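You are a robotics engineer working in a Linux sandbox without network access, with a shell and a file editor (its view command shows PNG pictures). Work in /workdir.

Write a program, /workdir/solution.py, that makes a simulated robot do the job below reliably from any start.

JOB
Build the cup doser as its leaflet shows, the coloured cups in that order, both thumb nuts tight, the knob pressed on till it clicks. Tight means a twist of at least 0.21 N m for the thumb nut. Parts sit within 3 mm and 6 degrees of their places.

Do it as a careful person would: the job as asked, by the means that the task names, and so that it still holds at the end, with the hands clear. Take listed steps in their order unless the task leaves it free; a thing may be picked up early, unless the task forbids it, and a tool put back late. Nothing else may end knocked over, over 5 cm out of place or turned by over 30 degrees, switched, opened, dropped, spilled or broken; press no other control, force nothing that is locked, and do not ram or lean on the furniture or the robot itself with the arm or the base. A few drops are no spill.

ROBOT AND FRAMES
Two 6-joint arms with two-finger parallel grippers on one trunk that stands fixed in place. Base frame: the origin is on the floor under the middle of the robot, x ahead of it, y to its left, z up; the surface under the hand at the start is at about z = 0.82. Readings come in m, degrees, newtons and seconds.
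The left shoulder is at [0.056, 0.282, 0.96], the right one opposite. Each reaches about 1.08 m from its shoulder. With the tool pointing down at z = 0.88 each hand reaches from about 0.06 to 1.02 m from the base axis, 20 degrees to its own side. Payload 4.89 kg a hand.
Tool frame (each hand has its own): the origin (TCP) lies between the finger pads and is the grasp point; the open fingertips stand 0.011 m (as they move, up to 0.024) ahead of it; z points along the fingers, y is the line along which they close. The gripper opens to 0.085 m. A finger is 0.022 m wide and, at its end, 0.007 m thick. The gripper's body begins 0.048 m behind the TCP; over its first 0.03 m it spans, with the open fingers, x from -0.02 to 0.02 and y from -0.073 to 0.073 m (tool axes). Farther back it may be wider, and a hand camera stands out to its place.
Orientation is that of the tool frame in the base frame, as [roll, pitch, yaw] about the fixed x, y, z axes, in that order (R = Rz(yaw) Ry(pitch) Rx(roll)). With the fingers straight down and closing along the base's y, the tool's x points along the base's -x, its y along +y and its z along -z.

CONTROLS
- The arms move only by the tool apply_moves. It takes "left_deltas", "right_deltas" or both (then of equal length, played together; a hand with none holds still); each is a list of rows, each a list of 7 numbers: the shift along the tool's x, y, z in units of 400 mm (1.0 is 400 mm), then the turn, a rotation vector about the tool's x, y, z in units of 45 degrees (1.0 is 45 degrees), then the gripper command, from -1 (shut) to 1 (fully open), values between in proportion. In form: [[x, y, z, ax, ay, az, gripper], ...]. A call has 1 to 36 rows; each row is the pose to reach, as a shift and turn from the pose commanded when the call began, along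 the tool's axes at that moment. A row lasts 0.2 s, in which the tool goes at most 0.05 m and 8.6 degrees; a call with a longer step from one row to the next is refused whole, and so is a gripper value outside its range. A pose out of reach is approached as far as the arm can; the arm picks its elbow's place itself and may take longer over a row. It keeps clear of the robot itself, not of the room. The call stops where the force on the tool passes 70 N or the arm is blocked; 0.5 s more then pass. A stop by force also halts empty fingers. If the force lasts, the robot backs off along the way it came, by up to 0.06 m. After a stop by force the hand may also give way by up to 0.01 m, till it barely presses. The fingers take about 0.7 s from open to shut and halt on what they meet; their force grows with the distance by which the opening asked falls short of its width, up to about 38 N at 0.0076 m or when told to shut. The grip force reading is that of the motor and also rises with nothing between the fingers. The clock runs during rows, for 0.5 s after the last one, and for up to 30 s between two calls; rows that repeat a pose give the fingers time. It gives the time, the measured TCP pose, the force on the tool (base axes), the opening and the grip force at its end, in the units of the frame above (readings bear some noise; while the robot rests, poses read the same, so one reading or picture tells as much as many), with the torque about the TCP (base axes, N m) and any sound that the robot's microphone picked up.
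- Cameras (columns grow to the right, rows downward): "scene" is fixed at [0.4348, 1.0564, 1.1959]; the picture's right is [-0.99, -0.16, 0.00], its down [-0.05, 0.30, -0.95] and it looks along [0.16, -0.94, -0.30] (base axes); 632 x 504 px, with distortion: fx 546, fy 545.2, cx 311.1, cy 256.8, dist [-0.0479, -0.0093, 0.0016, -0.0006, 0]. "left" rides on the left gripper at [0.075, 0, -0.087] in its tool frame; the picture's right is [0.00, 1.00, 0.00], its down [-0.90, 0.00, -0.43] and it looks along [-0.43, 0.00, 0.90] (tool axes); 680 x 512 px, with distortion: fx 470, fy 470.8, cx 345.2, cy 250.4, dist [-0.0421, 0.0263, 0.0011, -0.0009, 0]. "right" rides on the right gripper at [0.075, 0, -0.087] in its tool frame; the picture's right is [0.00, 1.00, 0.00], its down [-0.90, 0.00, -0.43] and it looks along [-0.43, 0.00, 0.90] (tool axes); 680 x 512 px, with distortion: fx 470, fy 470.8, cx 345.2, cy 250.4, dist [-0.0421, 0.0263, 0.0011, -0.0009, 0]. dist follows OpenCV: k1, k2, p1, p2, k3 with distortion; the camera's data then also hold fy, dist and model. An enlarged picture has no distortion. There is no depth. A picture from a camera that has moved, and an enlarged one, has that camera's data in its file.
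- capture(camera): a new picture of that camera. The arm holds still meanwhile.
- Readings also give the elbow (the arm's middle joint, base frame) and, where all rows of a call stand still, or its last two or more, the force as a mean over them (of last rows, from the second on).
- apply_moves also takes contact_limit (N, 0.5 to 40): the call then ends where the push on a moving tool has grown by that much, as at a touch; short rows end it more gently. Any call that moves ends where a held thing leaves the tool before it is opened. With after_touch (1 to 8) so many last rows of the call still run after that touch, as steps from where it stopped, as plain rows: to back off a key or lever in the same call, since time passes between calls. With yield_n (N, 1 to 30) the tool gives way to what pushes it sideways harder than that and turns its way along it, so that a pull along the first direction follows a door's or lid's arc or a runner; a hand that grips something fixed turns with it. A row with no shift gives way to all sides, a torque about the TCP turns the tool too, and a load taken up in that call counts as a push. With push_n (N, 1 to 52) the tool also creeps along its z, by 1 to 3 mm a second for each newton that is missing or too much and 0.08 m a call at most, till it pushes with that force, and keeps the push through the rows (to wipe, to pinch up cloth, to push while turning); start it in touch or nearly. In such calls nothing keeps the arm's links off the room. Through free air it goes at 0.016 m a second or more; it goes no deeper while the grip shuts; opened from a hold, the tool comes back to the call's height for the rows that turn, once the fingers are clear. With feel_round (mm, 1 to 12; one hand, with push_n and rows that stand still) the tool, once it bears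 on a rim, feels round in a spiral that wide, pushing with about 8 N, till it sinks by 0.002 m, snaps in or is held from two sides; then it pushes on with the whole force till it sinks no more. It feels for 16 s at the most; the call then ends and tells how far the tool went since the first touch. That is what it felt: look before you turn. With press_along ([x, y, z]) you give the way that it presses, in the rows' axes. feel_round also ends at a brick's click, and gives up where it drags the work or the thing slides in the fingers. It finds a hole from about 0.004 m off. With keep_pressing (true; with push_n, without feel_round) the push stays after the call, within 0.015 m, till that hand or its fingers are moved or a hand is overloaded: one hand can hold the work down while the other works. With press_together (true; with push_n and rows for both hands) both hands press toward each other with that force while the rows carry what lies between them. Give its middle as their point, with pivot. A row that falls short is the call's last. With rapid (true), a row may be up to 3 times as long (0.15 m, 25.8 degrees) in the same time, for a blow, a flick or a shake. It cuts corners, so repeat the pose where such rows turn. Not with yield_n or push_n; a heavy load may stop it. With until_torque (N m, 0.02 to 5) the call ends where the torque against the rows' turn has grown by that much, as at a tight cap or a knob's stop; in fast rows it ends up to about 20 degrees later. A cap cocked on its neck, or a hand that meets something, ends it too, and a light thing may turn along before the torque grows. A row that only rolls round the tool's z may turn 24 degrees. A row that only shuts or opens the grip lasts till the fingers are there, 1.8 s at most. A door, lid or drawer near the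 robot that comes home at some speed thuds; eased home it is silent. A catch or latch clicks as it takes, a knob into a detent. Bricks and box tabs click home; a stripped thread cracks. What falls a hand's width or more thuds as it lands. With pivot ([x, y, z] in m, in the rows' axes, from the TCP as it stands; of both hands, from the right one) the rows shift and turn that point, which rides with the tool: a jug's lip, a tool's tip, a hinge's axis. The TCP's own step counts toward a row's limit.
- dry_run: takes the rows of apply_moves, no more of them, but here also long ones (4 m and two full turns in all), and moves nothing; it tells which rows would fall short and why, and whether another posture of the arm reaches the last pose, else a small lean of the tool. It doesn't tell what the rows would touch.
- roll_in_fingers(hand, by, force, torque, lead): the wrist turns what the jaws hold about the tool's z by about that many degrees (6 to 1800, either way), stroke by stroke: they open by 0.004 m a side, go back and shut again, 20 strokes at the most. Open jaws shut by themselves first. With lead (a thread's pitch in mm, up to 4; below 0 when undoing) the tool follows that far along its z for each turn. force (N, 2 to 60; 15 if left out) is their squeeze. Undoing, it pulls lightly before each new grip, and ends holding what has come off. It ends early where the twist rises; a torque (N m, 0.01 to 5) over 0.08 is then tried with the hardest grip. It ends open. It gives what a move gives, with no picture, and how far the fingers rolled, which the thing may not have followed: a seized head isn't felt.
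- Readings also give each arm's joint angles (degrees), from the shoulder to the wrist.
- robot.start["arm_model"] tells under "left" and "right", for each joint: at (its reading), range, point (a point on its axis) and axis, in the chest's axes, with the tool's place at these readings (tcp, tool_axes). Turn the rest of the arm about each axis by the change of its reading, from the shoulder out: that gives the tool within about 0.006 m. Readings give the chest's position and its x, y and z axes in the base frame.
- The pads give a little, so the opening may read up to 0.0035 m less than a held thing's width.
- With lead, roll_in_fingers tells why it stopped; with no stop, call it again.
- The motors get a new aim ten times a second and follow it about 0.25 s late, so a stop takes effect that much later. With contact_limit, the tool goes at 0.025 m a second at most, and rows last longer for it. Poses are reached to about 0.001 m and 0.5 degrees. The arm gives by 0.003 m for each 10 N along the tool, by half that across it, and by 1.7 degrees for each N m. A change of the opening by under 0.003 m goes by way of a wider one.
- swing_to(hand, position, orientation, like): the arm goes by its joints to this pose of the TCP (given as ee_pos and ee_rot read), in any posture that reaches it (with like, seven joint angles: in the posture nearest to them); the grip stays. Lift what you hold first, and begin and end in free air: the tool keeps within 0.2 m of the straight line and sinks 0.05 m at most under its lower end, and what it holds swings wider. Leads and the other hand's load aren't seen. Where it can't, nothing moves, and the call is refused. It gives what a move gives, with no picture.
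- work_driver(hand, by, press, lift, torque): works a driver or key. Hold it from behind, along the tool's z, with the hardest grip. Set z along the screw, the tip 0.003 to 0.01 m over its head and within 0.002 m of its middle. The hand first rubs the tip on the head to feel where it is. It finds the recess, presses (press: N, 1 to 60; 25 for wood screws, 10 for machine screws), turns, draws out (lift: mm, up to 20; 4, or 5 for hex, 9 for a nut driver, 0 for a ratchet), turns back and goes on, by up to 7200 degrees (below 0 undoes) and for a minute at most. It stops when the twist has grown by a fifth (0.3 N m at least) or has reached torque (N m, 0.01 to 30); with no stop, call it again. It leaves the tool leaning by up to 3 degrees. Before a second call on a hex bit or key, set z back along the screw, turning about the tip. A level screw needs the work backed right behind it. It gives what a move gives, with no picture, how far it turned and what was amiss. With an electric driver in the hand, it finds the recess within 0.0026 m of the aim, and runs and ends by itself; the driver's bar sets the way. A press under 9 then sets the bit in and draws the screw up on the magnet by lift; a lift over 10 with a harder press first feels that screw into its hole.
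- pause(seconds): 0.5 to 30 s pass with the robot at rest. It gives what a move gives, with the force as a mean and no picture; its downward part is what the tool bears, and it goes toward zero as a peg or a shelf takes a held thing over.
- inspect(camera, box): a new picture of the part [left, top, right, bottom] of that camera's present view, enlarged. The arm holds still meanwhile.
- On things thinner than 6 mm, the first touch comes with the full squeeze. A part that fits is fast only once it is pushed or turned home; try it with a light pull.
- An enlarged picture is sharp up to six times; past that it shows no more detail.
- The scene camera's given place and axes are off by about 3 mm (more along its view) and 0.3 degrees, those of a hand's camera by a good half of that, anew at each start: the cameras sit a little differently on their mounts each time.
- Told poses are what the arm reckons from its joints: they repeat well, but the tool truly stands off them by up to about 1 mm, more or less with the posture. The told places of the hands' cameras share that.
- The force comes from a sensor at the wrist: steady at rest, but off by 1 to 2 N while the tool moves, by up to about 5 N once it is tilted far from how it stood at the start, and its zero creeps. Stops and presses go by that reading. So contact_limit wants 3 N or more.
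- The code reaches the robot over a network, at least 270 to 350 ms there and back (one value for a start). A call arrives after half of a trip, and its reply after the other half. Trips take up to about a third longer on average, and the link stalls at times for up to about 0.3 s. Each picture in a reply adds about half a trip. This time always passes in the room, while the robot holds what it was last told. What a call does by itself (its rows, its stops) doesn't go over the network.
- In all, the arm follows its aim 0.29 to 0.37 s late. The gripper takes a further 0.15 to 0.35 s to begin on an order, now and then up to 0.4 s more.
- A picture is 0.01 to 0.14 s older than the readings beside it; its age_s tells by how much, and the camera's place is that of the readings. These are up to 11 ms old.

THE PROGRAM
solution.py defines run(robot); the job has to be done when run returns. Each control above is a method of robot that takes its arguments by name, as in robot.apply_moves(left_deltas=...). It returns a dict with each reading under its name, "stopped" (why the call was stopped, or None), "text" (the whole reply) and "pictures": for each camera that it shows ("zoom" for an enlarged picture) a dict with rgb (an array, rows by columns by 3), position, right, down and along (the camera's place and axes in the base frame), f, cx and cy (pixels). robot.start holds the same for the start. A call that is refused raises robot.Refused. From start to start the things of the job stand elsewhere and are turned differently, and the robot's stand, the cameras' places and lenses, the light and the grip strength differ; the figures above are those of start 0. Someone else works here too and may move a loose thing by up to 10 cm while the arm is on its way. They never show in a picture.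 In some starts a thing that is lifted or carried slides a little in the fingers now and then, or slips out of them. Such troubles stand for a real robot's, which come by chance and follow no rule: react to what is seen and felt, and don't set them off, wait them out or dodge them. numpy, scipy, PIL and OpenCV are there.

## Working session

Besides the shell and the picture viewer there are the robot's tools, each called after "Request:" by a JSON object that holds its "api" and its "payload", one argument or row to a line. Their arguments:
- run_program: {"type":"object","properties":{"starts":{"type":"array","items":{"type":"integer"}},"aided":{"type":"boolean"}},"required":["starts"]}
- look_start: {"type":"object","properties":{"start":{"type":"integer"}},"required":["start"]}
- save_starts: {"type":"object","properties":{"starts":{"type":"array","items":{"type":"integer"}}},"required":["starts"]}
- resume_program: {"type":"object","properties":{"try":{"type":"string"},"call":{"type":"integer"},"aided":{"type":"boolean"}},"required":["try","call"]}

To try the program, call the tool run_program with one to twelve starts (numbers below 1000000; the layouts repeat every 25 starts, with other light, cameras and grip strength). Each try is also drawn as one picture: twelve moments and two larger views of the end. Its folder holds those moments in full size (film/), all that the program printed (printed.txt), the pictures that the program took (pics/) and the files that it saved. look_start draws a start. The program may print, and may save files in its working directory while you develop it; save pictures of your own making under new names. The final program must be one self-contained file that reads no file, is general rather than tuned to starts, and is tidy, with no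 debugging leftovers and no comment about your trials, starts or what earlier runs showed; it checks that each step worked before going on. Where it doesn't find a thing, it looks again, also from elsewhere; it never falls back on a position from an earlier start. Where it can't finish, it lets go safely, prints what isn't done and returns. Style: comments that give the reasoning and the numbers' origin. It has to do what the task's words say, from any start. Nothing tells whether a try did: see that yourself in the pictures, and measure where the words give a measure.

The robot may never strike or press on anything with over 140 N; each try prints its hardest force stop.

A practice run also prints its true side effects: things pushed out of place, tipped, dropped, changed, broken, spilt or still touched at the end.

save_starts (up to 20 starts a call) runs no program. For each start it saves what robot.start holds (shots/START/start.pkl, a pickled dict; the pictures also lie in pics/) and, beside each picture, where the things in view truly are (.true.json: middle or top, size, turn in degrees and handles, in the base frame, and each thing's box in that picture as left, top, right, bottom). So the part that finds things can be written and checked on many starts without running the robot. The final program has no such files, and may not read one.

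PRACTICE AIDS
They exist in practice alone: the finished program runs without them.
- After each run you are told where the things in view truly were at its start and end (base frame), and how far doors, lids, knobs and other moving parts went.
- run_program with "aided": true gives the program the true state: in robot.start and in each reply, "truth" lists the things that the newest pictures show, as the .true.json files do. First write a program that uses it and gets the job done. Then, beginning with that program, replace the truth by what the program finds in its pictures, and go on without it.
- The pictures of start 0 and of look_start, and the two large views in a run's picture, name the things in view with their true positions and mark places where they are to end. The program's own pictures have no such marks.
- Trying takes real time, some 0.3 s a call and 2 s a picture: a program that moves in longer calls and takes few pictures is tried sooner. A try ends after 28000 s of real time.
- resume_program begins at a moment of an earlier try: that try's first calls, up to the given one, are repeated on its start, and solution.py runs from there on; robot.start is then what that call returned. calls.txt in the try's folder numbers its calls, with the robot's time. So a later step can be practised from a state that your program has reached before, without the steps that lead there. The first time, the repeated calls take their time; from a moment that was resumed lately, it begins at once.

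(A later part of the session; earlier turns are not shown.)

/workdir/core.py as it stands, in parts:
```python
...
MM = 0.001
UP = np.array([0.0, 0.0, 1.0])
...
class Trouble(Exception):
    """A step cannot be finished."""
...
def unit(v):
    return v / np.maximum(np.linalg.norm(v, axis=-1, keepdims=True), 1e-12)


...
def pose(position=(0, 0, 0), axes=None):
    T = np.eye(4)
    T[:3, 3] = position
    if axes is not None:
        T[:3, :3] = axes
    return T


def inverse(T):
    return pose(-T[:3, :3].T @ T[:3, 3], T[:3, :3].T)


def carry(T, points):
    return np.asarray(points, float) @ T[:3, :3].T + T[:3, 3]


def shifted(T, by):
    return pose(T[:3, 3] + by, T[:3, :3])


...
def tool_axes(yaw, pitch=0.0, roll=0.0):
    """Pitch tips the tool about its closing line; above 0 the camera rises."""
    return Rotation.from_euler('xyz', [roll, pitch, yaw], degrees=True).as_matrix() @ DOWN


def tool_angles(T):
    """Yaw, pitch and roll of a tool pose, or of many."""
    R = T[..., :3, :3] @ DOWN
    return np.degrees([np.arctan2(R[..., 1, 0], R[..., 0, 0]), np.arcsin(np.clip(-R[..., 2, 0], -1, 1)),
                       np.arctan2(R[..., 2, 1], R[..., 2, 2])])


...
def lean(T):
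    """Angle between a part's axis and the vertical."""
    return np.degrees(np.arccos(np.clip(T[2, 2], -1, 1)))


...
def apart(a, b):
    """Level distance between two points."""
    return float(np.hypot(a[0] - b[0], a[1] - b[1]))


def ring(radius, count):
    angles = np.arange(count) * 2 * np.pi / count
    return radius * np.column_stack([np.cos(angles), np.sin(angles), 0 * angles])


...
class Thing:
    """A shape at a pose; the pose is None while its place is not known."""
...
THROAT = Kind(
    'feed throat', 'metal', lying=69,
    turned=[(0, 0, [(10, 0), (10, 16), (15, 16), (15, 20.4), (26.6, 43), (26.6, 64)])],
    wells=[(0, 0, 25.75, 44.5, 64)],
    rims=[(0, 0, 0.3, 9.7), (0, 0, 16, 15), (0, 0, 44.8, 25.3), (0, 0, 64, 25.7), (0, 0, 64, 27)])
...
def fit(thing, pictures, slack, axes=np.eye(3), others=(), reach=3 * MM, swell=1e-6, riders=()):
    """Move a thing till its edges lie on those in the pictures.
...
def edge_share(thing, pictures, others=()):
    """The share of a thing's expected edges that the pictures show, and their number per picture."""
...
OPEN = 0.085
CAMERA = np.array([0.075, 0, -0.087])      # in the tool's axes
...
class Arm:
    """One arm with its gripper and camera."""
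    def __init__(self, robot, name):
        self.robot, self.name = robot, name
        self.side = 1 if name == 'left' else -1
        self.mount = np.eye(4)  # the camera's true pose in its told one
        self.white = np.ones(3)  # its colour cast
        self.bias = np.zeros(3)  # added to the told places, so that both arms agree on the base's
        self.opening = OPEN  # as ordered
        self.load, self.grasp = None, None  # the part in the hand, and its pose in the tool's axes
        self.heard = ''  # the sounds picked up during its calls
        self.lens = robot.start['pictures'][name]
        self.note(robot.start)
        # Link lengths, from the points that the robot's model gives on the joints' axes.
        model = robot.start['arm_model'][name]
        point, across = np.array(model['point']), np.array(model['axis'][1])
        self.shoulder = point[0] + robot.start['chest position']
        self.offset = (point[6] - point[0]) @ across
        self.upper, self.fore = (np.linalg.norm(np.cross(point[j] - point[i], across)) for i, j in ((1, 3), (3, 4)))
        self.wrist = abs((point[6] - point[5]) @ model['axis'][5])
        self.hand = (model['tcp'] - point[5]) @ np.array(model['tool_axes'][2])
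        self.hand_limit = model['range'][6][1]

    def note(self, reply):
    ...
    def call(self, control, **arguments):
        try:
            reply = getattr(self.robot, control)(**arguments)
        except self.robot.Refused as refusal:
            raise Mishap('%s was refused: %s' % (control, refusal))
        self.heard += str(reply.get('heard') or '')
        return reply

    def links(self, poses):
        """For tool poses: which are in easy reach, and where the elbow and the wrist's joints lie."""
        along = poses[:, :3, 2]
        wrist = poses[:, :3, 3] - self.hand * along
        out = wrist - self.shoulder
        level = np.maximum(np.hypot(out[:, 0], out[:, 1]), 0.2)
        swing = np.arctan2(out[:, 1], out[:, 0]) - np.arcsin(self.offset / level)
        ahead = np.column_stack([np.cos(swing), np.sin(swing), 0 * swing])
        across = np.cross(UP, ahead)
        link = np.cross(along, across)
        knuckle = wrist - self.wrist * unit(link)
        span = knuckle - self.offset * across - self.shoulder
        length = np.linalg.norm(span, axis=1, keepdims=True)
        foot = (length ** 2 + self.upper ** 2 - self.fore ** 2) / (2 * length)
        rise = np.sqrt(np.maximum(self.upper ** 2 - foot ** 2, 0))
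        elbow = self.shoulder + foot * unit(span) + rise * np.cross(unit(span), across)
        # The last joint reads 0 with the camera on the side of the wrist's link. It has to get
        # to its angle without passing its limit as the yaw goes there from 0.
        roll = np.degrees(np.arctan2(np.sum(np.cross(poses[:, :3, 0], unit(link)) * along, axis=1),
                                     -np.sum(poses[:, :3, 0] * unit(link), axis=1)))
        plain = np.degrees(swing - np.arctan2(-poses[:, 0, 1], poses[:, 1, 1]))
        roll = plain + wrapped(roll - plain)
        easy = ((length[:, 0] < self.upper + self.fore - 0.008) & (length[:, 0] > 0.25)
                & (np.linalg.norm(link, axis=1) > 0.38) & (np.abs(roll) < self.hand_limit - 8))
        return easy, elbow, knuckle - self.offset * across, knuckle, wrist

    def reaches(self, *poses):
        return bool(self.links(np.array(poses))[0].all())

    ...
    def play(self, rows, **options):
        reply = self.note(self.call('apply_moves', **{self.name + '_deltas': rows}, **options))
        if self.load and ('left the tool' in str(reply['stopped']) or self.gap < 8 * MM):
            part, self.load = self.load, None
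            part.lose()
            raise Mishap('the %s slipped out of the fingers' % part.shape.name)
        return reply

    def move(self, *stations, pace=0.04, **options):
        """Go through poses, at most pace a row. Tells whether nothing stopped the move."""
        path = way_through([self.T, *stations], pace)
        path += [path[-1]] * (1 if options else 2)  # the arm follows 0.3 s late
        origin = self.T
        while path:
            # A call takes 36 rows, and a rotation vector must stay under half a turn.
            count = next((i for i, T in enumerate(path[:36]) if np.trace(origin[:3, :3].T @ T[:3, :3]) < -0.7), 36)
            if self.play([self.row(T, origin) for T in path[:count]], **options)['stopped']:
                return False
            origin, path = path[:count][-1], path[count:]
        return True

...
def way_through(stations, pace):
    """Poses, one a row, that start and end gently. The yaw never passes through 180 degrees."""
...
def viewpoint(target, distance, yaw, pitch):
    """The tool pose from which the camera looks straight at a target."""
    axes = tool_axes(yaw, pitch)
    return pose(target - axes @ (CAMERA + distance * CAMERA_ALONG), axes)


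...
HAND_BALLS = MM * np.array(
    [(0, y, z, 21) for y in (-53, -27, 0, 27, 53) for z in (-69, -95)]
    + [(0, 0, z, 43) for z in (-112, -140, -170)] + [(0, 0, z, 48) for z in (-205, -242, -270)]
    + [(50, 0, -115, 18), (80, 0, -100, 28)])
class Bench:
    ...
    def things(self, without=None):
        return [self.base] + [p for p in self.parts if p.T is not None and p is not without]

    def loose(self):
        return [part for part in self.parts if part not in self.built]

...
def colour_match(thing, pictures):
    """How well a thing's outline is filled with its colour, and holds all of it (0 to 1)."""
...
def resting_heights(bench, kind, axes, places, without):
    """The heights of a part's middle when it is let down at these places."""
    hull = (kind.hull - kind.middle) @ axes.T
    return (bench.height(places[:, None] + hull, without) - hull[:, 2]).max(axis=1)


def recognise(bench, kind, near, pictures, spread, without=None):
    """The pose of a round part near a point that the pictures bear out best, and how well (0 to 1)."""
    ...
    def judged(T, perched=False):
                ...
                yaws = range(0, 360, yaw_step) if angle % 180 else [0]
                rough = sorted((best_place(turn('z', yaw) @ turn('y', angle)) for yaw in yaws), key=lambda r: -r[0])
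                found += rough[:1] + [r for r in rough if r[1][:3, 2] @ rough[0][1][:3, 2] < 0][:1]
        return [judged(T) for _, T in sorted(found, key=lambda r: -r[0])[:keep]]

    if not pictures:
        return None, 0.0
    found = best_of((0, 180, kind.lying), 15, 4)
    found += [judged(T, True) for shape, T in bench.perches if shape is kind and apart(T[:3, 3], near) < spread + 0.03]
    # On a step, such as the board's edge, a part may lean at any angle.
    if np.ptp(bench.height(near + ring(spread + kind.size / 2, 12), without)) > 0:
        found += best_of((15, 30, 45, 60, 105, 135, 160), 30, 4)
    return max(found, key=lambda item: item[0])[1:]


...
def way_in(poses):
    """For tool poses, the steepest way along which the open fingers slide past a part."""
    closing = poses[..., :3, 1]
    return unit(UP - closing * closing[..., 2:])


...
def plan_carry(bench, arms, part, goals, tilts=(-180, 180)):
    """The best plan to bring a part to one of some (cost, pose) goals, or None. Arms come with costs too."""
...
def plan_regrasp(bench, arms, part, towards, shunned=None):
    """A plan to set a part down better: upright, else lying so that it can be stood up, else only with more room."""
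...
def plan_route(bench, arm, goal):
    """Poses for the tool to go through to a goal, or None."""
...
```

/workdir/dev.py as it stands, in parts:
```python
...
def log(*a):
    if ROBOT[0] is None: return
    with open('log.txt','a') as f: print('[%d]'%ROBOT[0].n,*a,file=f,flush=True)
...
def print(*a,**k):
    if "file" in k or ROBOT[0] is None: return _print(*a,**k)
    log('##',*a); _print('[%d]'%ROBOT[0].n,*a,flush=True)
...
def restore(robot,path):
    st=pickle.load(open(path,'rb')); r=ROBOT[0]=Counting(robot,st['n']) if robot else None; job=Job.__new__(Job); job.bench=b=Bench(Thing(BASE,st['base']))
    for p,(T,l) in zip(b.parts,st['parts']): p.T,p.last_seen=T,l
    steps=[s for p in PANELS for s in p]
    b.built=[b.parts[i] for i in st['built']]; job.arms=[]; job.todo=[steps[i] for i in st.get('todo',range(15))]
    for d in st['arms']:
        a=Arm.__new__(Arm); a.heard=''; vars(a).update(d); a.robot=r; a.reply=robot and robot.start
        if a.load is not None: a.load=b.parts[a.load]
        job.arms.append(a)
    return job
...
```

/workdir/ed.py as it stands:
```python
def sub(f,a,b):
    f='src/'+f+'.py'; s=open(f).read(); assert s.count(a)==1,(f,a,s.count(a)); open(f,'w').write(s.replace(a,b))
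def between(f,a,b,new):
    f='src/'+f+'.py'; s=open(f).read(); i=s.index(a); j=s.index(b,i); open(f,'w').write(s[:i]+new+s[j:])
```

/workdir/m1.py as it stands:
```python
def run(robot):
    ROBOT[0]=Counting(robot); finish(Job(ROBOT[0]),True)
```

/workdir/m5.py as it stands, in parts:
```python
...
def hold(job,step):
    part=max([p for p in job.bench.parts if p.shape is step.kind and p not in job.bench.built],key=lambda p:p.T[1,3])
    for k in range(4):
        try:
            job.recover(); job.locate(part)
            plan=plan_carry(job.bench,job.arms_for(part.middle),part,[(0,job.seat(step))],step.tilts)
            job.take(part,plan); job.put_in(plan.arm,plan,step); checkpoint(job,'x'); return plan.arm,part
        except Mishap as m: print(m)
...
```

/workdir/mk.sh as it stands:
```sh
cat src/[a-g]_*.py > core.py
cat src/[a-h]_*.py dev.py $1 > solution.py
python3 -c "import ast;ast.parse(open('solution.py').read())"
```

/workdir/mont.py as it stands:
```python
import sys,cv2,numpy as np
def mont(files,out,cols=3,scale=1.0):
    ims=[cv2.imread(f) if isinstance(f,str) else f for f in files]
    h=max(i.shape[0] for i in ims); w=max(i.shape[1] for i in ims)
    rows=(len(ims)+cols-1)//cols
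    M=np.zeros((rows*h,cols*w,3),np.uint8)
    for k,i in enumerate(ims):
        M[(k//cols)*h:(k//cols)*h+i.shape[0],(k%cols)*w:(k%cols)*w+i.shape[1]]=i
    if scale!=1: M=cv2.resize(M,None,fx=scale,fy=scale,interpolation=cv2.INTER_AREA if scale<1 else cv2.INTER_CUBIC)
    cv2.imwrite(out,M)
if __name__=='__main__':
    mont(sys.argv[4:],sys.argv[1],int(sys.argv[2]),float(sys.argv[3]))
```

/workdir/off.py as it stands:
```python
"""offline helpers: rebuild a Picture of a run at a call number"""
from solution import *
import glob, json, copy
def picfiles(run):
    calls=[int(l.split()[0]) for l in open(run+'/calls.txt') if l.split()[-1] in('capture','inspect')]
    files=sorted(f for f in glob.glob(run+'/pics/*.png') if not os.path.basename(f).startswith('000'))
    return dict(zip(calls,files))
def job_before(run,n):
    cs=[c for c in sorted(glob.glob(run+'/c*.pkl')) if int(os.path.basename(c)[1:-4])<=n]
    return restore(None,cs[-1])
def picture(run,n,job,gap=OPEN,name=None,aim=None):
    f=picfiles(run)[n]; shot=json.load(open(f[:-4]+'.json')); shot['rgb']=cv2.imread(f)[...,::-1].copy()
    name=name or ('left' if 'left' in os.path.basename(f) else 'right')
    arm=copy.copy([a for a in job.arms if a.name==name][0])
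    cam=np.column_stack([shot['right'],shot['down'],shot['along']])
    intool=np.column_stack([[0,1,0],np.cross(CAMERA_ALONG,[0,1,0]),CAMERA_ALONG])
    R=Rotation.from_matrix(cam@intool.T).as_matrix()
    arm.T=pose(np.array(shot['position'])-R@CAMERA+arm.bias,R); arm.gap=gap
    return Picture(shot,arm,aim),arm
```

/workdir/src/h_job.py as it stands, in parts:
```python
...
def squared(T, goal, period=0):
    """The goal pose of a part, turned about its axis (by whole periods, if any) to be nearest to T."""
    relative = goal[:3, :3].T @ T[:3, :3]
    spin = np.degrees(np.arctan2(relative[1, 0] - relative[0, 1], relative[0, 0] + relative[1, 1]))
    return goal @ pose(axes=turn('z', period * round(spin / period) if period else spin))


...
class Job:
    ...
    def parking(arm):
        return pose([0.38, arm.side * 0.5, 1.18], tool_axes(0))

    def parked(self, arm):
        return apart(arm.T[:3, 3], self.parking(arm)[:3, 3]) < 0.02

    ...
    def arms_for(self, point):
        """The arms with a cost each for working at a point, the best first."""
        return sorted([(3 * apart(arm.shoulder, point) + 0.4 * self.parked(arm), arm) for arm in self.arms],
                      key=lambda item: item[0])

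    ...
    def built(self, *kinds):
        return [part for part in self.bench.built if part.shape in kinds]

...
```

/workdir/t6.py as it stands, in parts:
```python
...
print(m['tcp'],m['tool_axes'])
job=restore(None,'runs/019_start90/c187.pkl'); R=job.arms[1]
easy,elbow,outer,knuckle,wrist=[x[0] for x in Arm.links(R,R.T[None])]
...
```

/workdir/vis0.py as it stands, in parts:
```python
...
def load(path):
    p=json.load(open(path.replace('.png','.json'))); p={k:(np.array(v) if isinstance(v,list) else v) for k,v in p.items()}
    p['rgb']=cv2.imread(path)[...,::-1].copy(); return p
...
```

```bash
cd /workdir && sh mk.sh m1.py && cat > t7.py <<'E'
from off import *
import re
job=restore(None,'runs/019_start90/c187.pkl')
arms={a.name:a for a in job.arms}
def seg(P,a,b):
    t=np.clip((P-a)@(b-a)/((b-a)@(b-a)),0,1); return np.linalg.norm(P-a-t[:,None]*(b-a),axis=1)
def selfc(a,T):
    easy,elbow,outer,knuckle,wrist=[x[0] for x in Arm.links(a,T[None])]
    B=carry(T,HAND_BALLS[:,:3]); r=HAND_BALLS[:,3]; k=HAND_BALLS[:,2]>-0.15
    across=unit(knuckle-outer); c=T[:3,2]@across
    return np.degrees(np.arccos(c)), (seg(B[k],outer,elbow)-r[k]).min()*1e3,(seg(B[k],outer,knuckle)-r[k]).min()*1e3
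rows=[]
for f in sorted(glob.glob('runs/01[6-9]*/log.txt')):
    pos=None
    for l in open(f):
        if '] close ' in l and l.strip().endswith(']'): pos=np.array([float(x) for x in l[l.rindex('[')+1:-2].split()])
        m=re.search(r'(shift|plan) .*?(left|right) tilt (\S+) cost (\S+) \[(.*?)\] \[(.*?)\](?: to \[(.*?)\])?',l)
        if m:
            a=arms[m[2]]; V=lambda s:np.array([float(x) for x in s.split()])
            for what,p,ang in (('take',pos,V(m[5])),('put',V(m[7])+[0,0,.02] if m[7] else np.array([*job.bench.base.T[:2,3],.88]),V(m[6]))):
                rows.append((*selfc(a,pose(p,tool_axes(*ang))),f[5:16],m[1],m[2],what,m[4],p.round(2),ang))
print(len(rows))
for k in (0,1,2):
    print('by',k)
    for r in sorted(rows,key=lambda r:r[k] if k else -abs(r[k]-90))[:12]: print('%.0f %.0f %.0f'%r[:3],*r[3:])
print('far side')
for r in sorted(rows,key=lambda r:r[8][1]*arms[r[5]].side)[:10]: print('%.0f %.0f %.0f'%r[:3],*r[3:])
E
python3 t7.py
```

```text
1076
by 0
157 36 36 019_start84 shift left put 7.0 [ 0.74 -0.06  0.85] [-120.   70.    0.]
24 209 100 017_start58 shift left put 7.1 [ 0.74 -0.16  0.85] [60. 70.  0.]
24 209 100 019_start83 shift left put 6.7 [ 0.74 -0.16  0.85] [60. 70.  0.]
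156 46 46 019_start72 shift left put 6.7 [ 0.74 -0.16  0.85] [-150.   70.    0.]
154 48 48 019_start90 shift right put 9.8 [0.69 0.29 0.85] [160.  70.   0.]
30 206 100 017_start40 shift left take 9.7 [0.87 0.42 0.83] [113.  60.  -1.]
150 64 64 017_start48 shift left take 9.5 [0.76 0.52 0.83] [-88.  60.   2.]
30 206 100 019_start76 plan right take 8.1 [ 0.76 -0.26  0.84] [-94.  62.  -0.]
30 206 100 017_start54 shift right take 7.7 [ 0.73 -0.5   0.84] [-151.   70.   -0.]
32 205 100 017_start26 plan right take 8.0 [ 0.76 -0.26  0.84] [-91.  61.  -0.]
34 204 100 018_start69 shift right put 7.8 [ 0.69 -0.06  0.85] [-60.  70.   0.]
144 63 63 019_start85 plan right take 8.3 [ 0.64 -0.06  0.85] [151.  63.  -0.]
by 1
157 36 36 019_start84 shift left put 7.0 [ 0.74 -0.06  0.85] [-120.   70.    0.]
156 46 46 019_start72 shift left put 6.7 [ 0.74 -0.16  0.85] [-150.   70.    0.]
154 48 48 019_start90 shift right put 9.8 [0.69 0.29 0.85] [160.  70.   0.]
144 63 63 019_start85 plan right take 8.3 [ 0.64 -0.06  0.85] [151.  63.  -0.]
150 64 64 017_start48 shift left take 9.5 [0.76 0.52 0.83] [-88.  60.   2.]
127 70 70 017_start58 plan right take 3.7 [ 0.64 -0.23  0.85] [90. 39. -0.]
132 86 82 017_start54 plan right take 9.3 [ 0.69 -0.21  0.85] [151.  62.  -0.]
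115 91 87 019_start72 plan right take 4.6 [ 0.76 -0.26  0.85] [53. 38. -0.]
124 104 88 019_start78 shift left take 9.4 [ 0.85 -0.05  0.86] [ -8. -33.  23.]
120 115 91 019_start71 plan left put 6.2 [0.67 0.09 0.88] [ 70. -30.   0.]
115 117 93 019_start78 shift right take 7.9 [ 0.72 -0.12  0.85] [-29. -33.  -0.]
108 117 97 018_start50 shift left put 5.2 [0.64 0.39 0.85] [-20.  50.   0.]
by 2
157 36 36 019_start84 shift left put 7.0 [ 0.74 -0.06  0.85] [-120.   70.    0.]
156 46 46 019_start72 shift left put 6.7 [ 0.74 -0.16  0.85] [-150.   70.    0.]
154 48 48 019_start90 shift right put 9.8 [0.69 0.29 0.85] [160.  70.   0.]
144 63 63 019_start85 plan right take 8.3 [ 0.64 -0.06  0.85] [151.  63.  -0.]
150 64 64 017_start48 shift left take 9.5 [0.76 0.52 0.83] [-88.  60.   2.]
127 70 70 017_start58 plan right take 3.7 [ 0.64 -0.23  0.85] [90. 39. -0.]
132 86 82 017_start54 plan right take 9.3 [ 0.69 -0.21  0.85] [151.  62.  -0.]
115 91 87 019_start72 plan right take 4.6 [ 0.76 -0.26  0.85] [53. 38. -0.]
124 104 88 019_start78 shift left take 9.4 [ 0.85 -0.05  0.86] [ -8. -33.  23.]
120 115 91 019_start71 plan left put 6.2 [0.67 0.09 0.88] [ 70. -30.   0.]
115 117 93 019_start78 shift right take 7.9 [ 0.72 -0.12  0.85] [-29. -33.  -0.]
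113 123 94 019_start71 plan right put 8.2 [0.67 0.09 0.88] [-90. -30.   0.]
far side
112 123 95 019_start71 plan left take 6.2 [ 0.71 -0.31  0.85] [-171.   38.   12.]
154 48 48 019_start90 shift right put 9.8 [0.69 0.29 0.85] [160.  70.   0.]
102 138 98 019_start78 shift left take 7.6 [ 0.85 -0.24  0.86] [  5. -35. -12.]
102 138 98 019_start78 shift left take 8.3 [ 0.85 -0.24  0.86] [  5. -35. -12.]
100 141 99 019_start78 shift left take 9.9 [ 0.85 -0.24  0.86] [  4. -33. -12.]
89 154 100 019_start72 shift right put 8.8 [0.74 0.23 0.87] [ 40. -10.  -0.]
89 154 100 017_start26 plan left take 5.2 [ 0.65 -0.17  0.85] [ 1.  0. -1.]
24 209 100 017_start58 shift left put 7.1 [ 0.74 -0.16  0.85] [60. 70.  0.]
156 46 46 019_start72 shift left put 6.7 [ 0.74 -0.16  0.85] [-150.   70.    0.]
24 209 100 019_start83 shift left put 6.7 [ 0.74 -0.16  0.85] [60. 70.  0.]
```

```bash
cd /workdir && cat runs/*/log.txt | grep STOP | sed -E 's/^\[[0-9]+\] //; s/row [0-9]+/row N/; s/[0-9]+ N/X N/' | cut -c1-130 | sort | uniq -c; grep -l "blocked" runs/*/printed.txt runs/*/log.txt; sed -n '/feed throat/,$p' runs/019_start78/log.txt | sed -n '/=====/,$p' | grep -n "" | sed -n '/feed throat t=/,$p' | head -50 | cut -c1-170
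```

```text
      4 STOP stopped in row N (left hand): it sank and bears again, or is held from two sides; the commanded pose is now the measured one
      6 STOP stopped in row N (left hand): the held thing left the tool; the commanded pose is now the measured one
      4 STOP stopped in row N (right hand): it sank and bears again, or is held from two sides; the commanded pose is now the measured one
     12 STOP stopped in row N (right hand): the arm was blocked (arm near the robot's body); the commanded pose is now the measured one
      1 STOP stopped in row N (right hand): the arm was blocked (forearm on something outside); the commanded pose is now the measured one
      1 STOP stopped in row N (right hand): the force on the tool passed its limit at X N (the readings are from after the stop); the comm
      5 STOP stopped in row N (right hand): the held thing left the tool; the commanded pose is now the measured one
runs/019_start90/printed.txt
runs/021_start90/printed.txt
runs/022_start90/printed.txt
runs/019_start90/log.txt
runs/021_start90/log.txt
runs/022_start90/log.txt
201:[450] ===== feed throat t=1321 cpu=145
202:[455] close feed throat score 0.30 lean 106 [ 0.8497 -0.241   0.8646]
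203:[455] shift feed throat right tilt 70 cost 6.3 [  4. -36. -12.] [-60.  70.   0.] to [ 0.689 -0.129  0.832] lean 0
204:[457] hover share 0.18 [-1.1  1.2 -0. ]
205:[457] ## Trying again: the feed throat has moved
206:[462] close feed throat score 0.28 lean 62 [ 0.8515 -0.2515  0.8457]
207:[468] stock feed throat 0.64 [ 0.853 -0.253  0.843] 69
208:[468] stock feed throat 0.64 [ 0.853 -0.253  0.843] 69
209:[468] stock feed throat 0.64 [ 0.853 -0.253  0.843] 69
210:[468] stock feed throat 0.25 [ 0.858 -0.047  0.855] 101
211:[468] stock feed throat 0.21 [ 0.872 -0.248  0.841] 69
212:[468] stock feed throat 0.18 [ 0.844 -0.226  0.864] 135
213:[468] stock feed throat 0.04 [ 0.77  -0.28   0.862] 178
214:[468] stock feed throat 0.03 [ 0.773 -0.29   0.865] 178
215:[468] stock feed throat 0.00 [0.803 0.029 0.864] 178
216:[468] stock feed throat 0.00 [ 0.729 -0.018  0.88 ] 177
217:[468] stock feed throat 0.00 [ 0.553 -0.285  0.845] 72
218:[472] close feed throat score 0.36 lean 105 [ 0.849  -0.2406  0.8646]
219:[472] shift feed throat right tilt 70 cost 6.4 [  0. -35.   0.] [-60.  70.   0.] to [ 0.689 -0.129  0.832] lean 0
220:[474] hover share 0.14 [-0.1 -0.4  0. ]
221:[474] ## Trying again: the feed throat has moved
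222:[479] close feed throat score 0.24 lean 106 [ 0.8546 -0.2535  0.8555]
223:[485] stock feed throat 0.64 [ 0.854 -0.253  0.843] 69
224:[485] stock feed throat 0.64 [ 0.854 -0.253  0.843] 69
225:[485] stock feed throat 0.63 [ 0.854 -0.253  0.843] 69
226:[485] stock feed throat 0.36 [ 0.581 -0.177  0.857] 105
227:[485] stock feed throat 0.25 [ 0.858 -0.048  0.855] 101
228:[485] stock feed throat 0.21 [ 0.873 -0.25   0.842] 70
229:[485] stock feed throat 0.20 [ 0.845 -0.228  0.855] 106
230:[485] stock feed throat 0.04 [ 0.769 -0.278  0.864] 179
231:[485] stock feed throat 0.03 [ 0.774 -0.29   0.864] 176
232:[485] stock feed throat 0.00 [0.804 0.03  0.864] 178
233:[485] stock feed throat 0.00 [ 0.731 -0.017  0.869] 72
234:[489] close feed throat score 0.29 lean 106 [ 0.85   -0.2404  0.8644]
235:[495] stock feed throat 0.61 [ 0.853 -0.253  0.843] 69
236:[495] stock feed throat 0.61 [ 0.853 -0.253  0.843] 69
237:[495] stock feed throat 0.60 [ 0.853 -0.253  0.843] 70
238:[495] stock feed throat 0.25 [ 0.862 -0.053  0.845] 65
239:[495] stock feed throat 0.20 [ 0.873 -0.25   0.843] 68
240:[495] stock feed throat 0.04 [0.805 0.004 0.865] 32
241:[495] stock feed throat 0.04 [ 0.766 -0.282  0.87 ] 160
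242:[495] stock feed throat 0.03 [ 0.776 -0.293  0.863] 179
243:[495] stock feed throat 0.00 [0.797 0.037 0.853] 72
244:[495] stock feed throat 0.00 [ 0.575 -0.342  0.849] 74
245:[495] stock feed throat 0.00 [ 0.731 -0.017  0.869] 71
246:[499] close feed throat score 0.25 lean 66 [ 0.859  -0.0451  0.8435]
247:[525] stock feed throat 0.63 [ 0.854 -0.253  0.842] 69
248:[525] stock feed throat 0.62 [ 0.853 -0.254  0.844] 70
249:[525] stock feed throat 0.54 [ 0.852 -0.252  0.844] 70
250:[525] stock feed throat 0.29 [0.585 0.002 0.882] 104
```

```bash
cd /workdir && ls runs/019_start78/o45* runs/019_start78/o46* runs/019_start78/o47*; python3 mont.py /tmp/a.jpg 2 0.8 runs/019_start78/o455a.jpg runs/019_start78/o455b.jpg runs/019_start78/o462a.jpg runs/019_start78/o462b.jpg runs/019_start78/o472a.jpg runs/019_start78/o472b.jpg; grep "stock feed" runs/019_start78/log.txt | head -5; grep -n "DROP" runs/019_start78/log.txt
```

```text
runs/019_start78/o450.jpg
runs/019_start78/o455a.jpg
runs/019_start78/o455b.jpg
runs/019_start78/o457.jpg
runs/019_start78/o462a.jpg
runs/019_start78/o462b.jpg
runs/019_start78/o472a.jpg
runs/019_start78/o472b.jpg
runs/019_start78/o474.jpg
runs/019_start78/o479a.jpg
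runs/019_start78/o479b.jpg
[44] stock feed throat 0.64 [ 0.853 -0.253  0.842] 70
[44] stock feed throat 0.50 [ 0.851 -0.253  0.847] 71
[44] stock feed throat 0.27 [ 0.849 -0.085  0.866] 108
[44] stock feed throat 0.27 [ 0.566 -0.097  0.86 ] 106
[44] stock feed throat 0.23 [ 0.569 -0.14   0.842] 71
75:[97] DROP red cup 5 [  81. -224.  120.]
209:[372] DROP thumb nut 9 [  65. -135.  126.]
```

View /tmp/a.jpg

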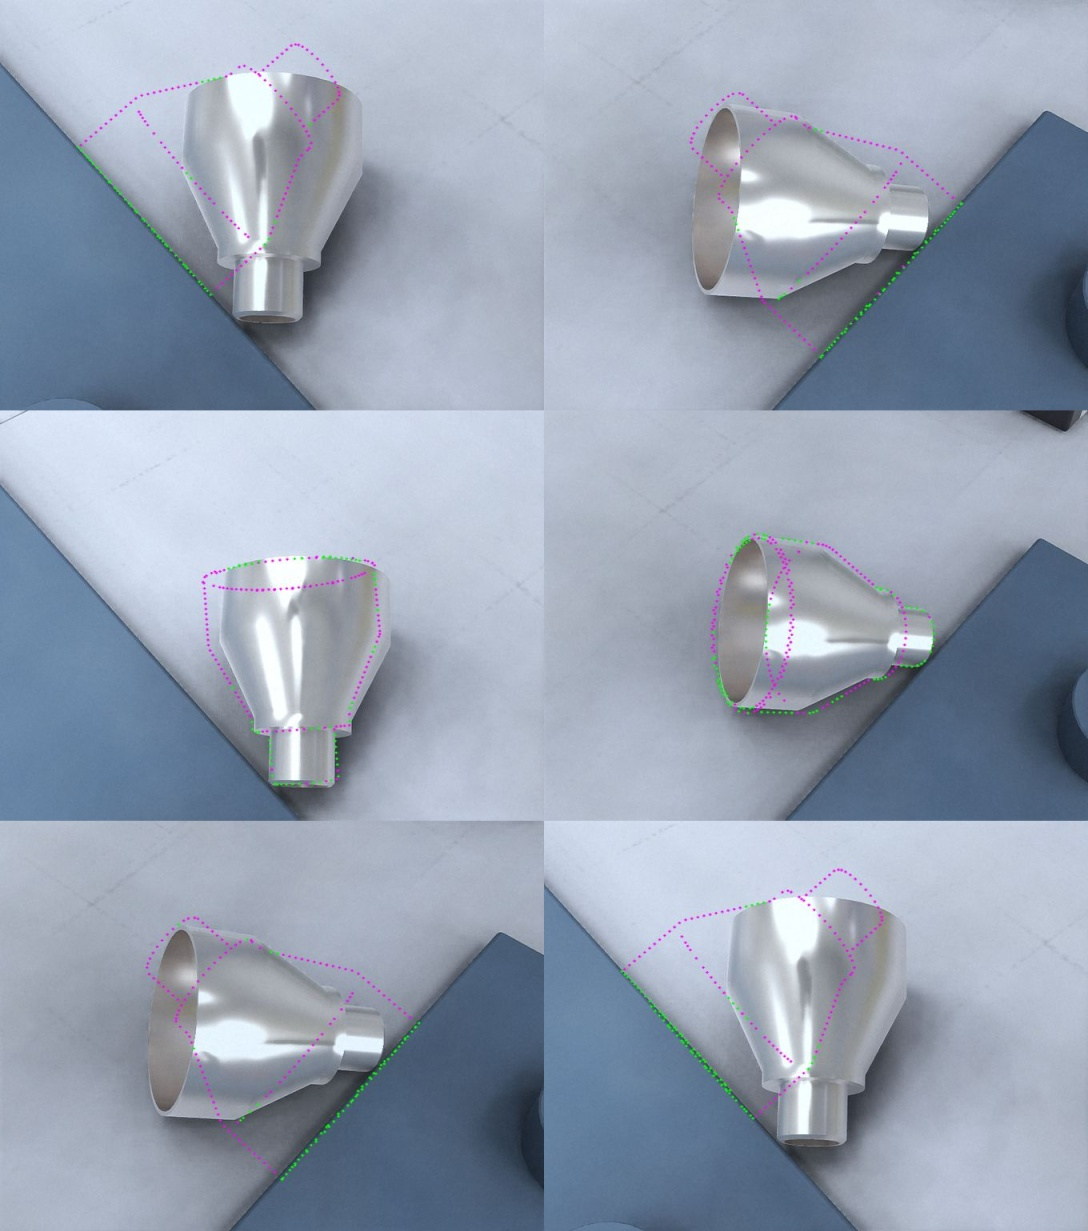

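```bash
cd /workdir && cat > t8.py <<'E'
from off import *
run='runs/019_start78'; job=job_before(run,450); b=job.bench; part=b.parts[-1]
print(part.middle, lean(part.T), (carry(inverse(b.base.T),part.middle)/MM).round(1))
pf=picfiles(run); ns=[n for n in pf if 450<n<=455]; print(ns)
pics=[picture(run,n,job,name='right',aim=part.middle)[0] for n in ns]
others=b.things(part)
t=fit(Thing(THROAT,part.T),pics,(4,4,2,8,8,8),others=others,reach=2.5*MM)
print(edge_share(t,pics,others),t.middle,lean(t.T),colour_match(t,pics))
print(resting_heights(b,THROAT,t.T[:3,:3],t.middle+ring(3*MM,6),part))
H=carry(inverse(b.base.T),carry(t.T,THROAT.hull))/MM; print(H.min(0),H.max(0)); print(H[H[:,0]<160].round(1))
th,sc=recognise(b,THROAT,part.middle,pics,12*MM,part); print(sc,th.middle,lean(th.T))
E
python3 t8.py
```

```text
[ 0.85342859 -0.25330594  0.8418748 ] 69.87496204811794 [ 182.6 -342.7   -5.7]
[453, 455]
(np.float64(0.7218918252203992), 205.5) [ 0.85358354 -0.25292506  0.84243176] 69.40705911845936 1.0
[0.84260181 0.84540491 0.8495597  0.8495597  0.8495597  0.84540491]
[ 154.8617266  -371.68114135  -26.16886169] [ 223.55830906 -301.07278196   31.01071999]
[[ 159.2 -357.9  -23.1]
 [ 157.5 -357.4  -21.2]
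 [ 156.2 -357.3  -19. ]
 [ 155.3 -357.7  -16.5]
 [ 154.9 -358.6  -14.1]
 [ 155.  -359.9  -11.8]
 [ 155.6 -361.5   -9.9]
 [ 156.8 -363.3   -8.4]
 [ 158.3 -365.1   -7.4]]
0.30019071595940966 [ 0.84973157 -0.24103609  0.86461162] 106.21452643301186
```

```bash
cd /workdir && cp -r src src_v4 && cat > /tmp/e1.py <<'E'
from ed import *
sub('d_arm',"""        self.heard = ''  # the sounds picked up during its calls
""","""        self.heard = ''  # the sounds picked up during its calls
        self.jammed = False  # against the robot itself
""")
sub('d_arm',"""        easy = ((length[:, 0] < self.upper + self.fore - 0.008) & (length[:, 0] > 0.25)
                & (np.linalg.norm(link, axis=1) > 0.38) & (np.abs(roll) < self.hand_limit - 8))
""","""        # Bent outwards, the wrist nears a singular pose; bent inwards by 65 degrees, the hand meets the forearm.
        bend = np.degrees(np.arcsin(np.clip(-np.sum(along * across, axis=1) * self.side, -1, 1)))
        easy = ((length[:, 0] < self.upper + self.fore - 0.008) & (length[:, 0] > 0.25)
                & (bend > -65) & (bend < 50) & (np.abs(roll) < self.hand_limit - 8))
""")
E
python3 - <<'E'
from off import *
job=restore(None,'runs/019_start90/c187.pkl')
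for a in job.arms:
    T=pose([.6,0.3*a.side,.9],tool_axes(0))
    e,el,o,k,w=[x[0] for x in Arm.links(a,T[None])]
    print(a.name,a.offset,a.shoulder,el.round(2),o.round(2),k.round(2),w.round(2))
E
```

```text
left -0.13394849999999997 [0.0599 0.42   0.96  ] [0.18 0.42 1.37] [0.5  0.43 1.14] [0.5  0.3  1.14] [0.6  0.3  1.14]
right 0.13396148000000002 [ 0.0599 -0.42    0.96  ] [ 0.18 -0.42  1.37] [ 0.5  -0.43  1.14] [ 0.5  -0.3   1.14] [ 0.6  -0.3   1.14]
```

```bash
cd /workdir && sed -i 's/-np.sum(along \* across, axis=1) \* self.side/self.side * np.sum(along * across, axis=1)/; s/bend > -65/bend > -67/' /tmp/e1.py && PYTHONPATH=. python3 /tmp/e1.py && sh mk.sh m1.py && cat > t9.py <<'E'
from off import *
job=restore(None,'runs/019_start90/c187.pkl')
def seg(P,a,b):
    t=np.clip((P-a)@(b-a)/((b-a)@(b-a)),0,1); return np.linalg.norm(P-a-t[:,None]*(b-a),axis=1)
rows=[]
a=job.arms[1]
for p in itertools.product((.6,.72,.85),(-.5,-.2,.1,.3),(.85,1.0)):
    Ts=np.array([pose(p,tool_axes(y,q,r)) for y in range(-170,171,10) for q in range(-35,72,7) for r in (-20,0,20)])
    easy,elbow,outer,knuckle,wrist=Arm.links(a,Ts)
    for i in np.flatnonzero(easy):
        T=Ts[i]; B=carry(T,HAND_BALLS[:,:3]); r=HAND_BALLS[:,3]; k=HAND_BALLS[:,2]>-0.15
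        d=seg(B[k],outer[i],elbow[i])-r[k]; d2=seg(B[k],outer[i],knuckle[i])-r[k]
        rows.append((min(d.min(),d2.min())*1e3,d.min()*1e3,d.argmin(),p,tool_angles(T).round()))
rows.sort(key=lambda r:r[0]); print(len(rows),[sum(r[0]<x for r in rows) for x in (30,40,50,60,70)])
for r in rows[:400:20]: print('%.0f %.0f'%r[:2],*r[2:])
E
python3 t9.py
```

```text
22246 [np.int64(1), np.int64(12), np.int64(106), np.int64(255), np.int64(460)]
30 30 13 (0.72, -0.5, 1.0) [40. 70. -0.]
41 41 13 (0.6, -0.2, 1.0) [80. 70.  0.]
42 42 13 (0.72, -0.2, 0.85) [ 50.  70. -20.]
46 46 13 (0.6, -0.2, 1.0) [100.  63.  20.]
47 47 13 (0.6, -0.5, 0.85) [50. 63.  0.]
50 50 13 (0.72, -0.5, 1.0) [ 30.  56. -20.]
51 51 13 (0.85, -0.5, 0.85) [ 40.  42. -20.]
52 52 13 (0.6, 0.1, 1.0) [ 80.  49. -20.]
53 53 13 (0.85, -0.5, 0.85) [60. 49.  0.]
55 55 13 (0.6, 0.1, 1.0) [120.  49.  -0.]
57 57 13 (0.72, -0.5, 0.85) [60. 63. 20.]
59 59 13 (0.6, -0.2, 1.0) [ 50.  63. -20.]
59 59 13 (0.6, 0.1, 1.0) [ 90.  35. -20.]
60 60 13 (0.85, -0.2, 0.85) [ 70.  35. -20.]
61 61 13 (0.85, -0.5, 0.85) [ 60.  42. -20.]
62 62 13 (0.72, -0.5, 0.85) [ 60.  42. -20.]
63 63 13 (0.6, -0.5, 1.0) [ 60.  42. -20.]
64 64 13 (0.6, -0.2, 1.0) [60. 70. 20.]
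66 66 13 (0.72, -0.2, 0.85) [80. 42.  0.]
66 66 13 (0.6, 0.1, 1.0) [ 70.  42. -20.]
```

```bash
cd /workdir && cat > /tmp/e2.py <<'E'
from ed import *
sub('d_arm',"""        span = knuckle - self.offset * across - self.shoulder
""","""        outer = knuckle - self.offset * across
        span = outer - self.shoulder
""")
between('d_arm',"        # Bent outwards, the wrist","    def reaches(","""        # Bent outwards, the wrist nears a singular pose; bent inwards by 65 degrees, the hand meets the forearm.
        bend = np.degrees(np.arcsin(np.clip(self.side * np.sum(along * across, axis=1), -1, 1)))
        # The camera stands out, so it may meet the forearm sooner.
        forearm, camera = unit(elbow - outer), poses[:, :3, :3] @ CAMERA + poses[:, :3, 3] - outer
        camera -= forearm * np.maximum(np.sum(camera * forearm, axis=1, keepdims=True), 0)
        easy = ((length[:, 0] < self.upper + self.fore - 0.008) & (length[:, 0] > 0.25) & (bend > -67) & (bend < 50)
                & (np.linalg.norm(camera, axis=1) > 0.1) & (np.abs(roll) < self.hand_limit - 8))
        return easy, elbow, outer, knuckle, wrist

""")
sub('d_arm',"""        reply = self.note(self.call('apply_moves', **{self.name + '_deltas': rows}, **options))
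""","""        reply = self.note(self.call('apply_moves', **{self.name + '_deltas': rows}, **options))
        self.jammed |= "the robot's body" in str(reply['stopped'])
""")
sub('d_arm',"""        path = way_through([self.T, *stations], pace)
""","""        if self.jammed:  # urged on, the arm may seek another posture and swing through the bench
            raise Trouble('the %s arm is jammed against the robot itself' % self.name)
        path = way_through([self.T, *stations], pace)
""")
sub('h_job',"pose([0.38, arm.side * 0.5, 1.18], tool_axes(0))","pose([0.3, arm.side * 0.62, 1.2], tool_axes(0))")
sub('f_find',"""    found += [judged(T, True) for shape, T in bench.perches""","""    if without:  # the pose that it was last seen in
        found.append(judged(without.T))
    found += [judged(T, True) for shape, T in bench.perches""")
E
PYTHONPATH=. python3 /tmp/e2.py && sed -i "s/a.heard=''; vars/a.heard=''; a.jammed=False; vars/" dev.py && sh mk.sh m1.py && python3 t9.py | head -4; python3 t8.py | tail -1; cat t3.py
```

```text
21966 [np.int64(0), np.int64(0), np.int64(0), np.int64(8), np.int64(180)]
59 59 13 (0.6, 0.1, 1.0) [ 90.  35. -20.]
61 61 13 (0.72, 0.1, 0.85) [ 80.  35. -20.]
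63 63 13 (0.6, -0.2, 1.0) [90. 56. 20.]
0.7218918252203992 [ 0.85358354 -0.25292506  0.84243176] 69.40705911845936
from off import *
import time
job=restore(None,'runs/017_start28/c341.pkl'); b=job.bench; L=job.arms[0]
r=plan_route(b,L,job.parking(L)); print([T[:3,3].round(3) for T in r])
job=restore(None,'runs/017_start43/c148.pkl'); b=job.bench
for p in b.parts: print(p.shape.name,(carry(inverse(b.base.T),p.middle)/MM).round(),'%.0f'%lean(p.T),p in b.built)
step=job.todo[0]; seat=job.seat(step)
for part in b.loose():
  if part.shape is step.kind:
    t=time.time(); plan=plan_regrasp(b,job.arms_for(part.middle),part,seat[:3,3])
    print(part.middle.round(3),plan and (plan.arm.name,plan.hold.tilt,plan.cost,tool_angles(plan.take).round(),tool_angles(plan.put).round(),plan.goal[:3,3].round(3),lean(plan.goal)),time.time()-t)
    if plan:
        old=part.T; part.T=plan.goal
        plan=plan_regrasp(b,job.arms_for(part.middle),part,seat[:3,3])
        print('  then',plan and (plan.arm.name,plan.hold.tilt,plan.cost,tool_angles(plan.take).round(),tool_angles(plan.put).round(),plan.goal[:3,3].round(3),lean(plan.goal))); part.T=old
```

```bash
cd /workdir && nproc && cat > tp.py <<'E'
"""planning-only rehearsal of whole jobs from first checkpoints"""
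from off import *
import sys, multiprocessing as mp
def rehearse(run,perturb=None):
    job=restore(None,sorted(glob.glob(run+'/c*.pkl'))[0]); b=job.bench; out=[]
    if any(p.T is None for p in b.parts): out.append('missing %s'%[p.shape.name for p in b.parts if p.T is None])
    for a in job.arms: a.T=job.parking(a); a.gap=a.opening=OPEN
    def go(a,T,what):
        for o in job.arms:
            if o is not a and not job.parked(o):
                if plan_route(b,o,job.parking(o)) is None: out.append('NOPARK')
                o.T=job.parking(o)
        if plan_route(b,a,T) is None: out.append('NOROUTE '+what)
        a.T=T
        if a.load: a.load.T=a.T@a.grasp
    def do(part,plan,rise):
        a=plan.arm; a.gap=a.opening=plan.opening; part.T=plan.start
        go(a,shifted(plan.take,0.05*way_in(plan.take)),'take '+part.shape.name)
        a.load,a.grasp,a.gap=part,inverse(plan.take)@part.T,plan.hold.width
        a.T=shifted(plan.take,0.03*UP); part.T=a.T@a.grasp
        go(a,shifted(plan.put,rise*UP),'put '+part.shape.name)
        a.load=None; part.T=plan.goal; a.T=shifted(plan.put,0.045*way_in(plan.put)); a.gap=a.opening=plan.hold.width+0.01
        go(a,viewpoint(part.middle,.24,50,-10),'view')
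    for step in list(job.todo):
        seat=job.seat(step); cands=[p for p in b.loose() if p.shape is step.kind and p.T is not None]
        if not cands: b.built.append([p for p in b.loose() if p.shape is step.kind][0]); b.built[-1].T=seat; continue
        part=min(cands,key=lambda p:apart(p.middle,seat[:3,3]))
        for k in range(6):
            arms=job.arms_for(part.middle); plan=plan_carry(b,arms,part,[(0,seat)],step.tilts)
            if plan: do(part,plan,step.rise+.022); break
            plan=plan_regrasp(b,arms,part,seat[:3,3])
            if not plan: out.append('NOPLAN '+part.shape.name); break
            out.append('%s:%s%d %s %s>%.0f y%.2f'%(part.shape.name[:8],plan.arm.name[0],plan.hold.tilt,tool_angles(plan.take).round().astype(int),tool_angles(plan.put).round().astype(int),lean(plan.goal),plan.goal[1,3]))
            part.failures.append((plan.arm,plan.hold.tilt)); do(part,plan,.03)
        else: out.append('LOOP '+part.shape.name)
        part.T=squared(part.T,seat,step.kind.period); b.built.append(part)
    return '%s L%d %s'%(run[5:],int(run.split('start')[1])%25,' | '.join(out))
if __name__=='__main__':
    runs=sorted(sum([glob.glob('runs/%s*'%a) for a in sys.argv[1:]],[]),key=lambda r:int(r.split('start')[1])%25)
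    with mp.Pool(int(os.cpu_count())) as p:
        for r in p.imap(rehearse,runs): print(r,flush=True)
E
time OMP_NUM_THREADS=1 OPENBLAS_NUM_THREADS=1 python3 tp.py 016 017 018 019
```

```text
2
018_start50 L0 red cup:l90 [-161    7    0] [0 7 0]>83 y0.39 | red cup:l60 [  0 -23   0] [-20  60   0]>0 y0.39
017_start26 L1 knob:l70 [ 49 -19   0] [50 70  0]>0 y0.38
019_start76 L1 knob:l70 [ 49 -19   0] [50 70  0]>0 y0.38
018_start52 L2 
017_start28 L3 feed thr:r60 [-134  -14    0] [-50  60   0]>0 y-0.13
019_start78 L3 feed thr:r60 [-132  -10    0] [-50  60   0]>0 y-0.13
017_start54 L4 yellow c:r-110 [139  71   0] [150 -27   0]>83 y-0.22 | yellow c:r70 [-30 -13   0] [-120   70    0]>0 y-0.21
019_start79 L4 yellow c:r-110 [136  71   0] [150 -27   0]>83 y-0.22 | yellow c:r70 [-30 -13   0] [-120   70    0]>0 y-0.21
016_start30 L5 
018_start56 L6 
018_start57 L7 
017_start58 L8 spacer:l70 [ 85 -20   0] [60 70  0]>0 y-0.16 | NOROUTE view
019_start83 L8 spacer:l70 [ 84 -20   0] [60 70  0]>0 y-0.16 | NOROUTE view
017_start34 L9 thumb nu:r50 [171   5  14] [-40  50   0]>0 y-0.05
019_start84 L9 thumb nu:r40 [167  -3  14] [-30  40   0]>0 y-0.05
016_start35 L10 
019_start85 L10 
018_start61 L11 green cu:r80 [-168   -1    0] [ 0 -3  0]>83 y-0.16 | green cu:r60 [  0 -23   0] [-50  60   0]>0 y-0.16
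018_start62 L12 green cu:r50 [ 90 -34   0] [ 0 50  0]>0 y-0.18
018_start63 L13 
018_start64 L14 spacer:l90 [-88   0   0] [0 0 0]>90 y-0.01 | spacer:l70 [  0 -20   0] [50 70  0]>0 y-0.01
017_start40 L15 thumb nu:l-100 [ 2 -9  0] [-150  -10    0]>90 y0.28 | thumb nu:l90 [30  0  0] [0 0 0]>90 y0.34 | thumb nu:l70 [  0 -20   0] [40 70  0]>0 y0.28 | knob:l-120 [111  61  -3] [-150  -30    0]>90 y0.28 | knob:l100 [30 10  0] [ 0 10  0]>90 y0.28 | knob:l70 [  4 -20 -11] [40 70  0]>0 y0.28
019_start90 L15 thumb nu:l-100 [ 1 -9  0] [-150  -10    0]>90 y0.28 | thumb nu:l90 [30  0  0] [0 0 0]>90 y0.34 | thumb nu:l60 [  0 -30   0] [40 60  0]>0 y0.28 | knob:l-120 [128  62  -2] [-150  -30    0]>90 y0.28 | knob:l100 [30 10  0] [ 0 10  0]>90 y0.28 | knob:l70 [  4 -20 -11] [40 70  0]>0 y0.28
018_start66 L16 
018_start67 L17 yellow c:r-80 [-4  1  0] [-150    3    0]>83 y-0.10 | yellow c:r50 [ 30 -33   0] [-20  50   0]>0 y-0.11
017_start43 L18 yellow c:r-180 [-3 -1  0] [-10   0   0]>180 y-0.11 | yellow c:r-110 [-129   70    0] [150 -27   0]>83 y-0.12 | yellow c:r70 [-30 -13   0] [-130   70    0]>0 y-0.11 | yellow c:r-110 [-151   71    2] [150 -27   0]>83 y-0.12 | yellow c:r70 [-30 -13   0] [-130   70    0]>0 y-0.11
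019_start93 L18 yellow c:r-180 [-3 -1  0] [-10   0   0]>180 y-0.11 | yellow c:r-110 [-130   70    0] [150 -27   0]>83 y-0.12 | yellow c:r70 [-30 -13   0] [-130   70    0]>0 y-0.11 | yellow c:r-110 [-154   70    2] [150 -27   0]>83 y-0.12 | yellow c:r70 [-30 -13   0] [-130   70    0]>0 y-0.11
018_start69 L19 red cup:r70 [157 -13 -10] [-60  70   0]>0 y-0.06
018_start70 L20 
019_start71 L21 feed thr:r-60 [-6  5  0] [-150    9    0]>69 y-0.21
019_start72 L22 yellow c:r80 [170  -2   0] [ 0 -3  0]>83 y-0.15 | yellow c:r50 [  0 -33   0] [-40  50   0]>0 y-0.15
017_start48 L23 yellow c:r-80 [12  1  0] [150   3   0]>83 y-0.07 | yellow c:r60 [-35 -23  11] [10 60  0]>0 y-0.06 | knob:l-120 [139  62  -3] [-150  -30    0]>90 y0.33 | knob:l100 [30 10  0] [ 0 10  0]>90 y0.32 | knob:l70 [  4 -20 -11] [40 70  0]>0 y0.32
019_start98 L23 yellow c:r-80 [12  1  0] [150   3   0]>83 y-0.07 | yellow c:r60 [-35 -23  11] [10 60  0]>0 y-0.06 | knob:l-120 [142  61  -2] [-150  -30    0]>90 y0.33 | knob:l100 [30 10  0] [ 0 10  0]>90 y-0.05 | knob:r70 [ -4 -20  11] [-10  70   0]>0 y-0.05
019_start74 L24 
real	9m15.156s
user	18m17.556s
sys	0m0.332s
```

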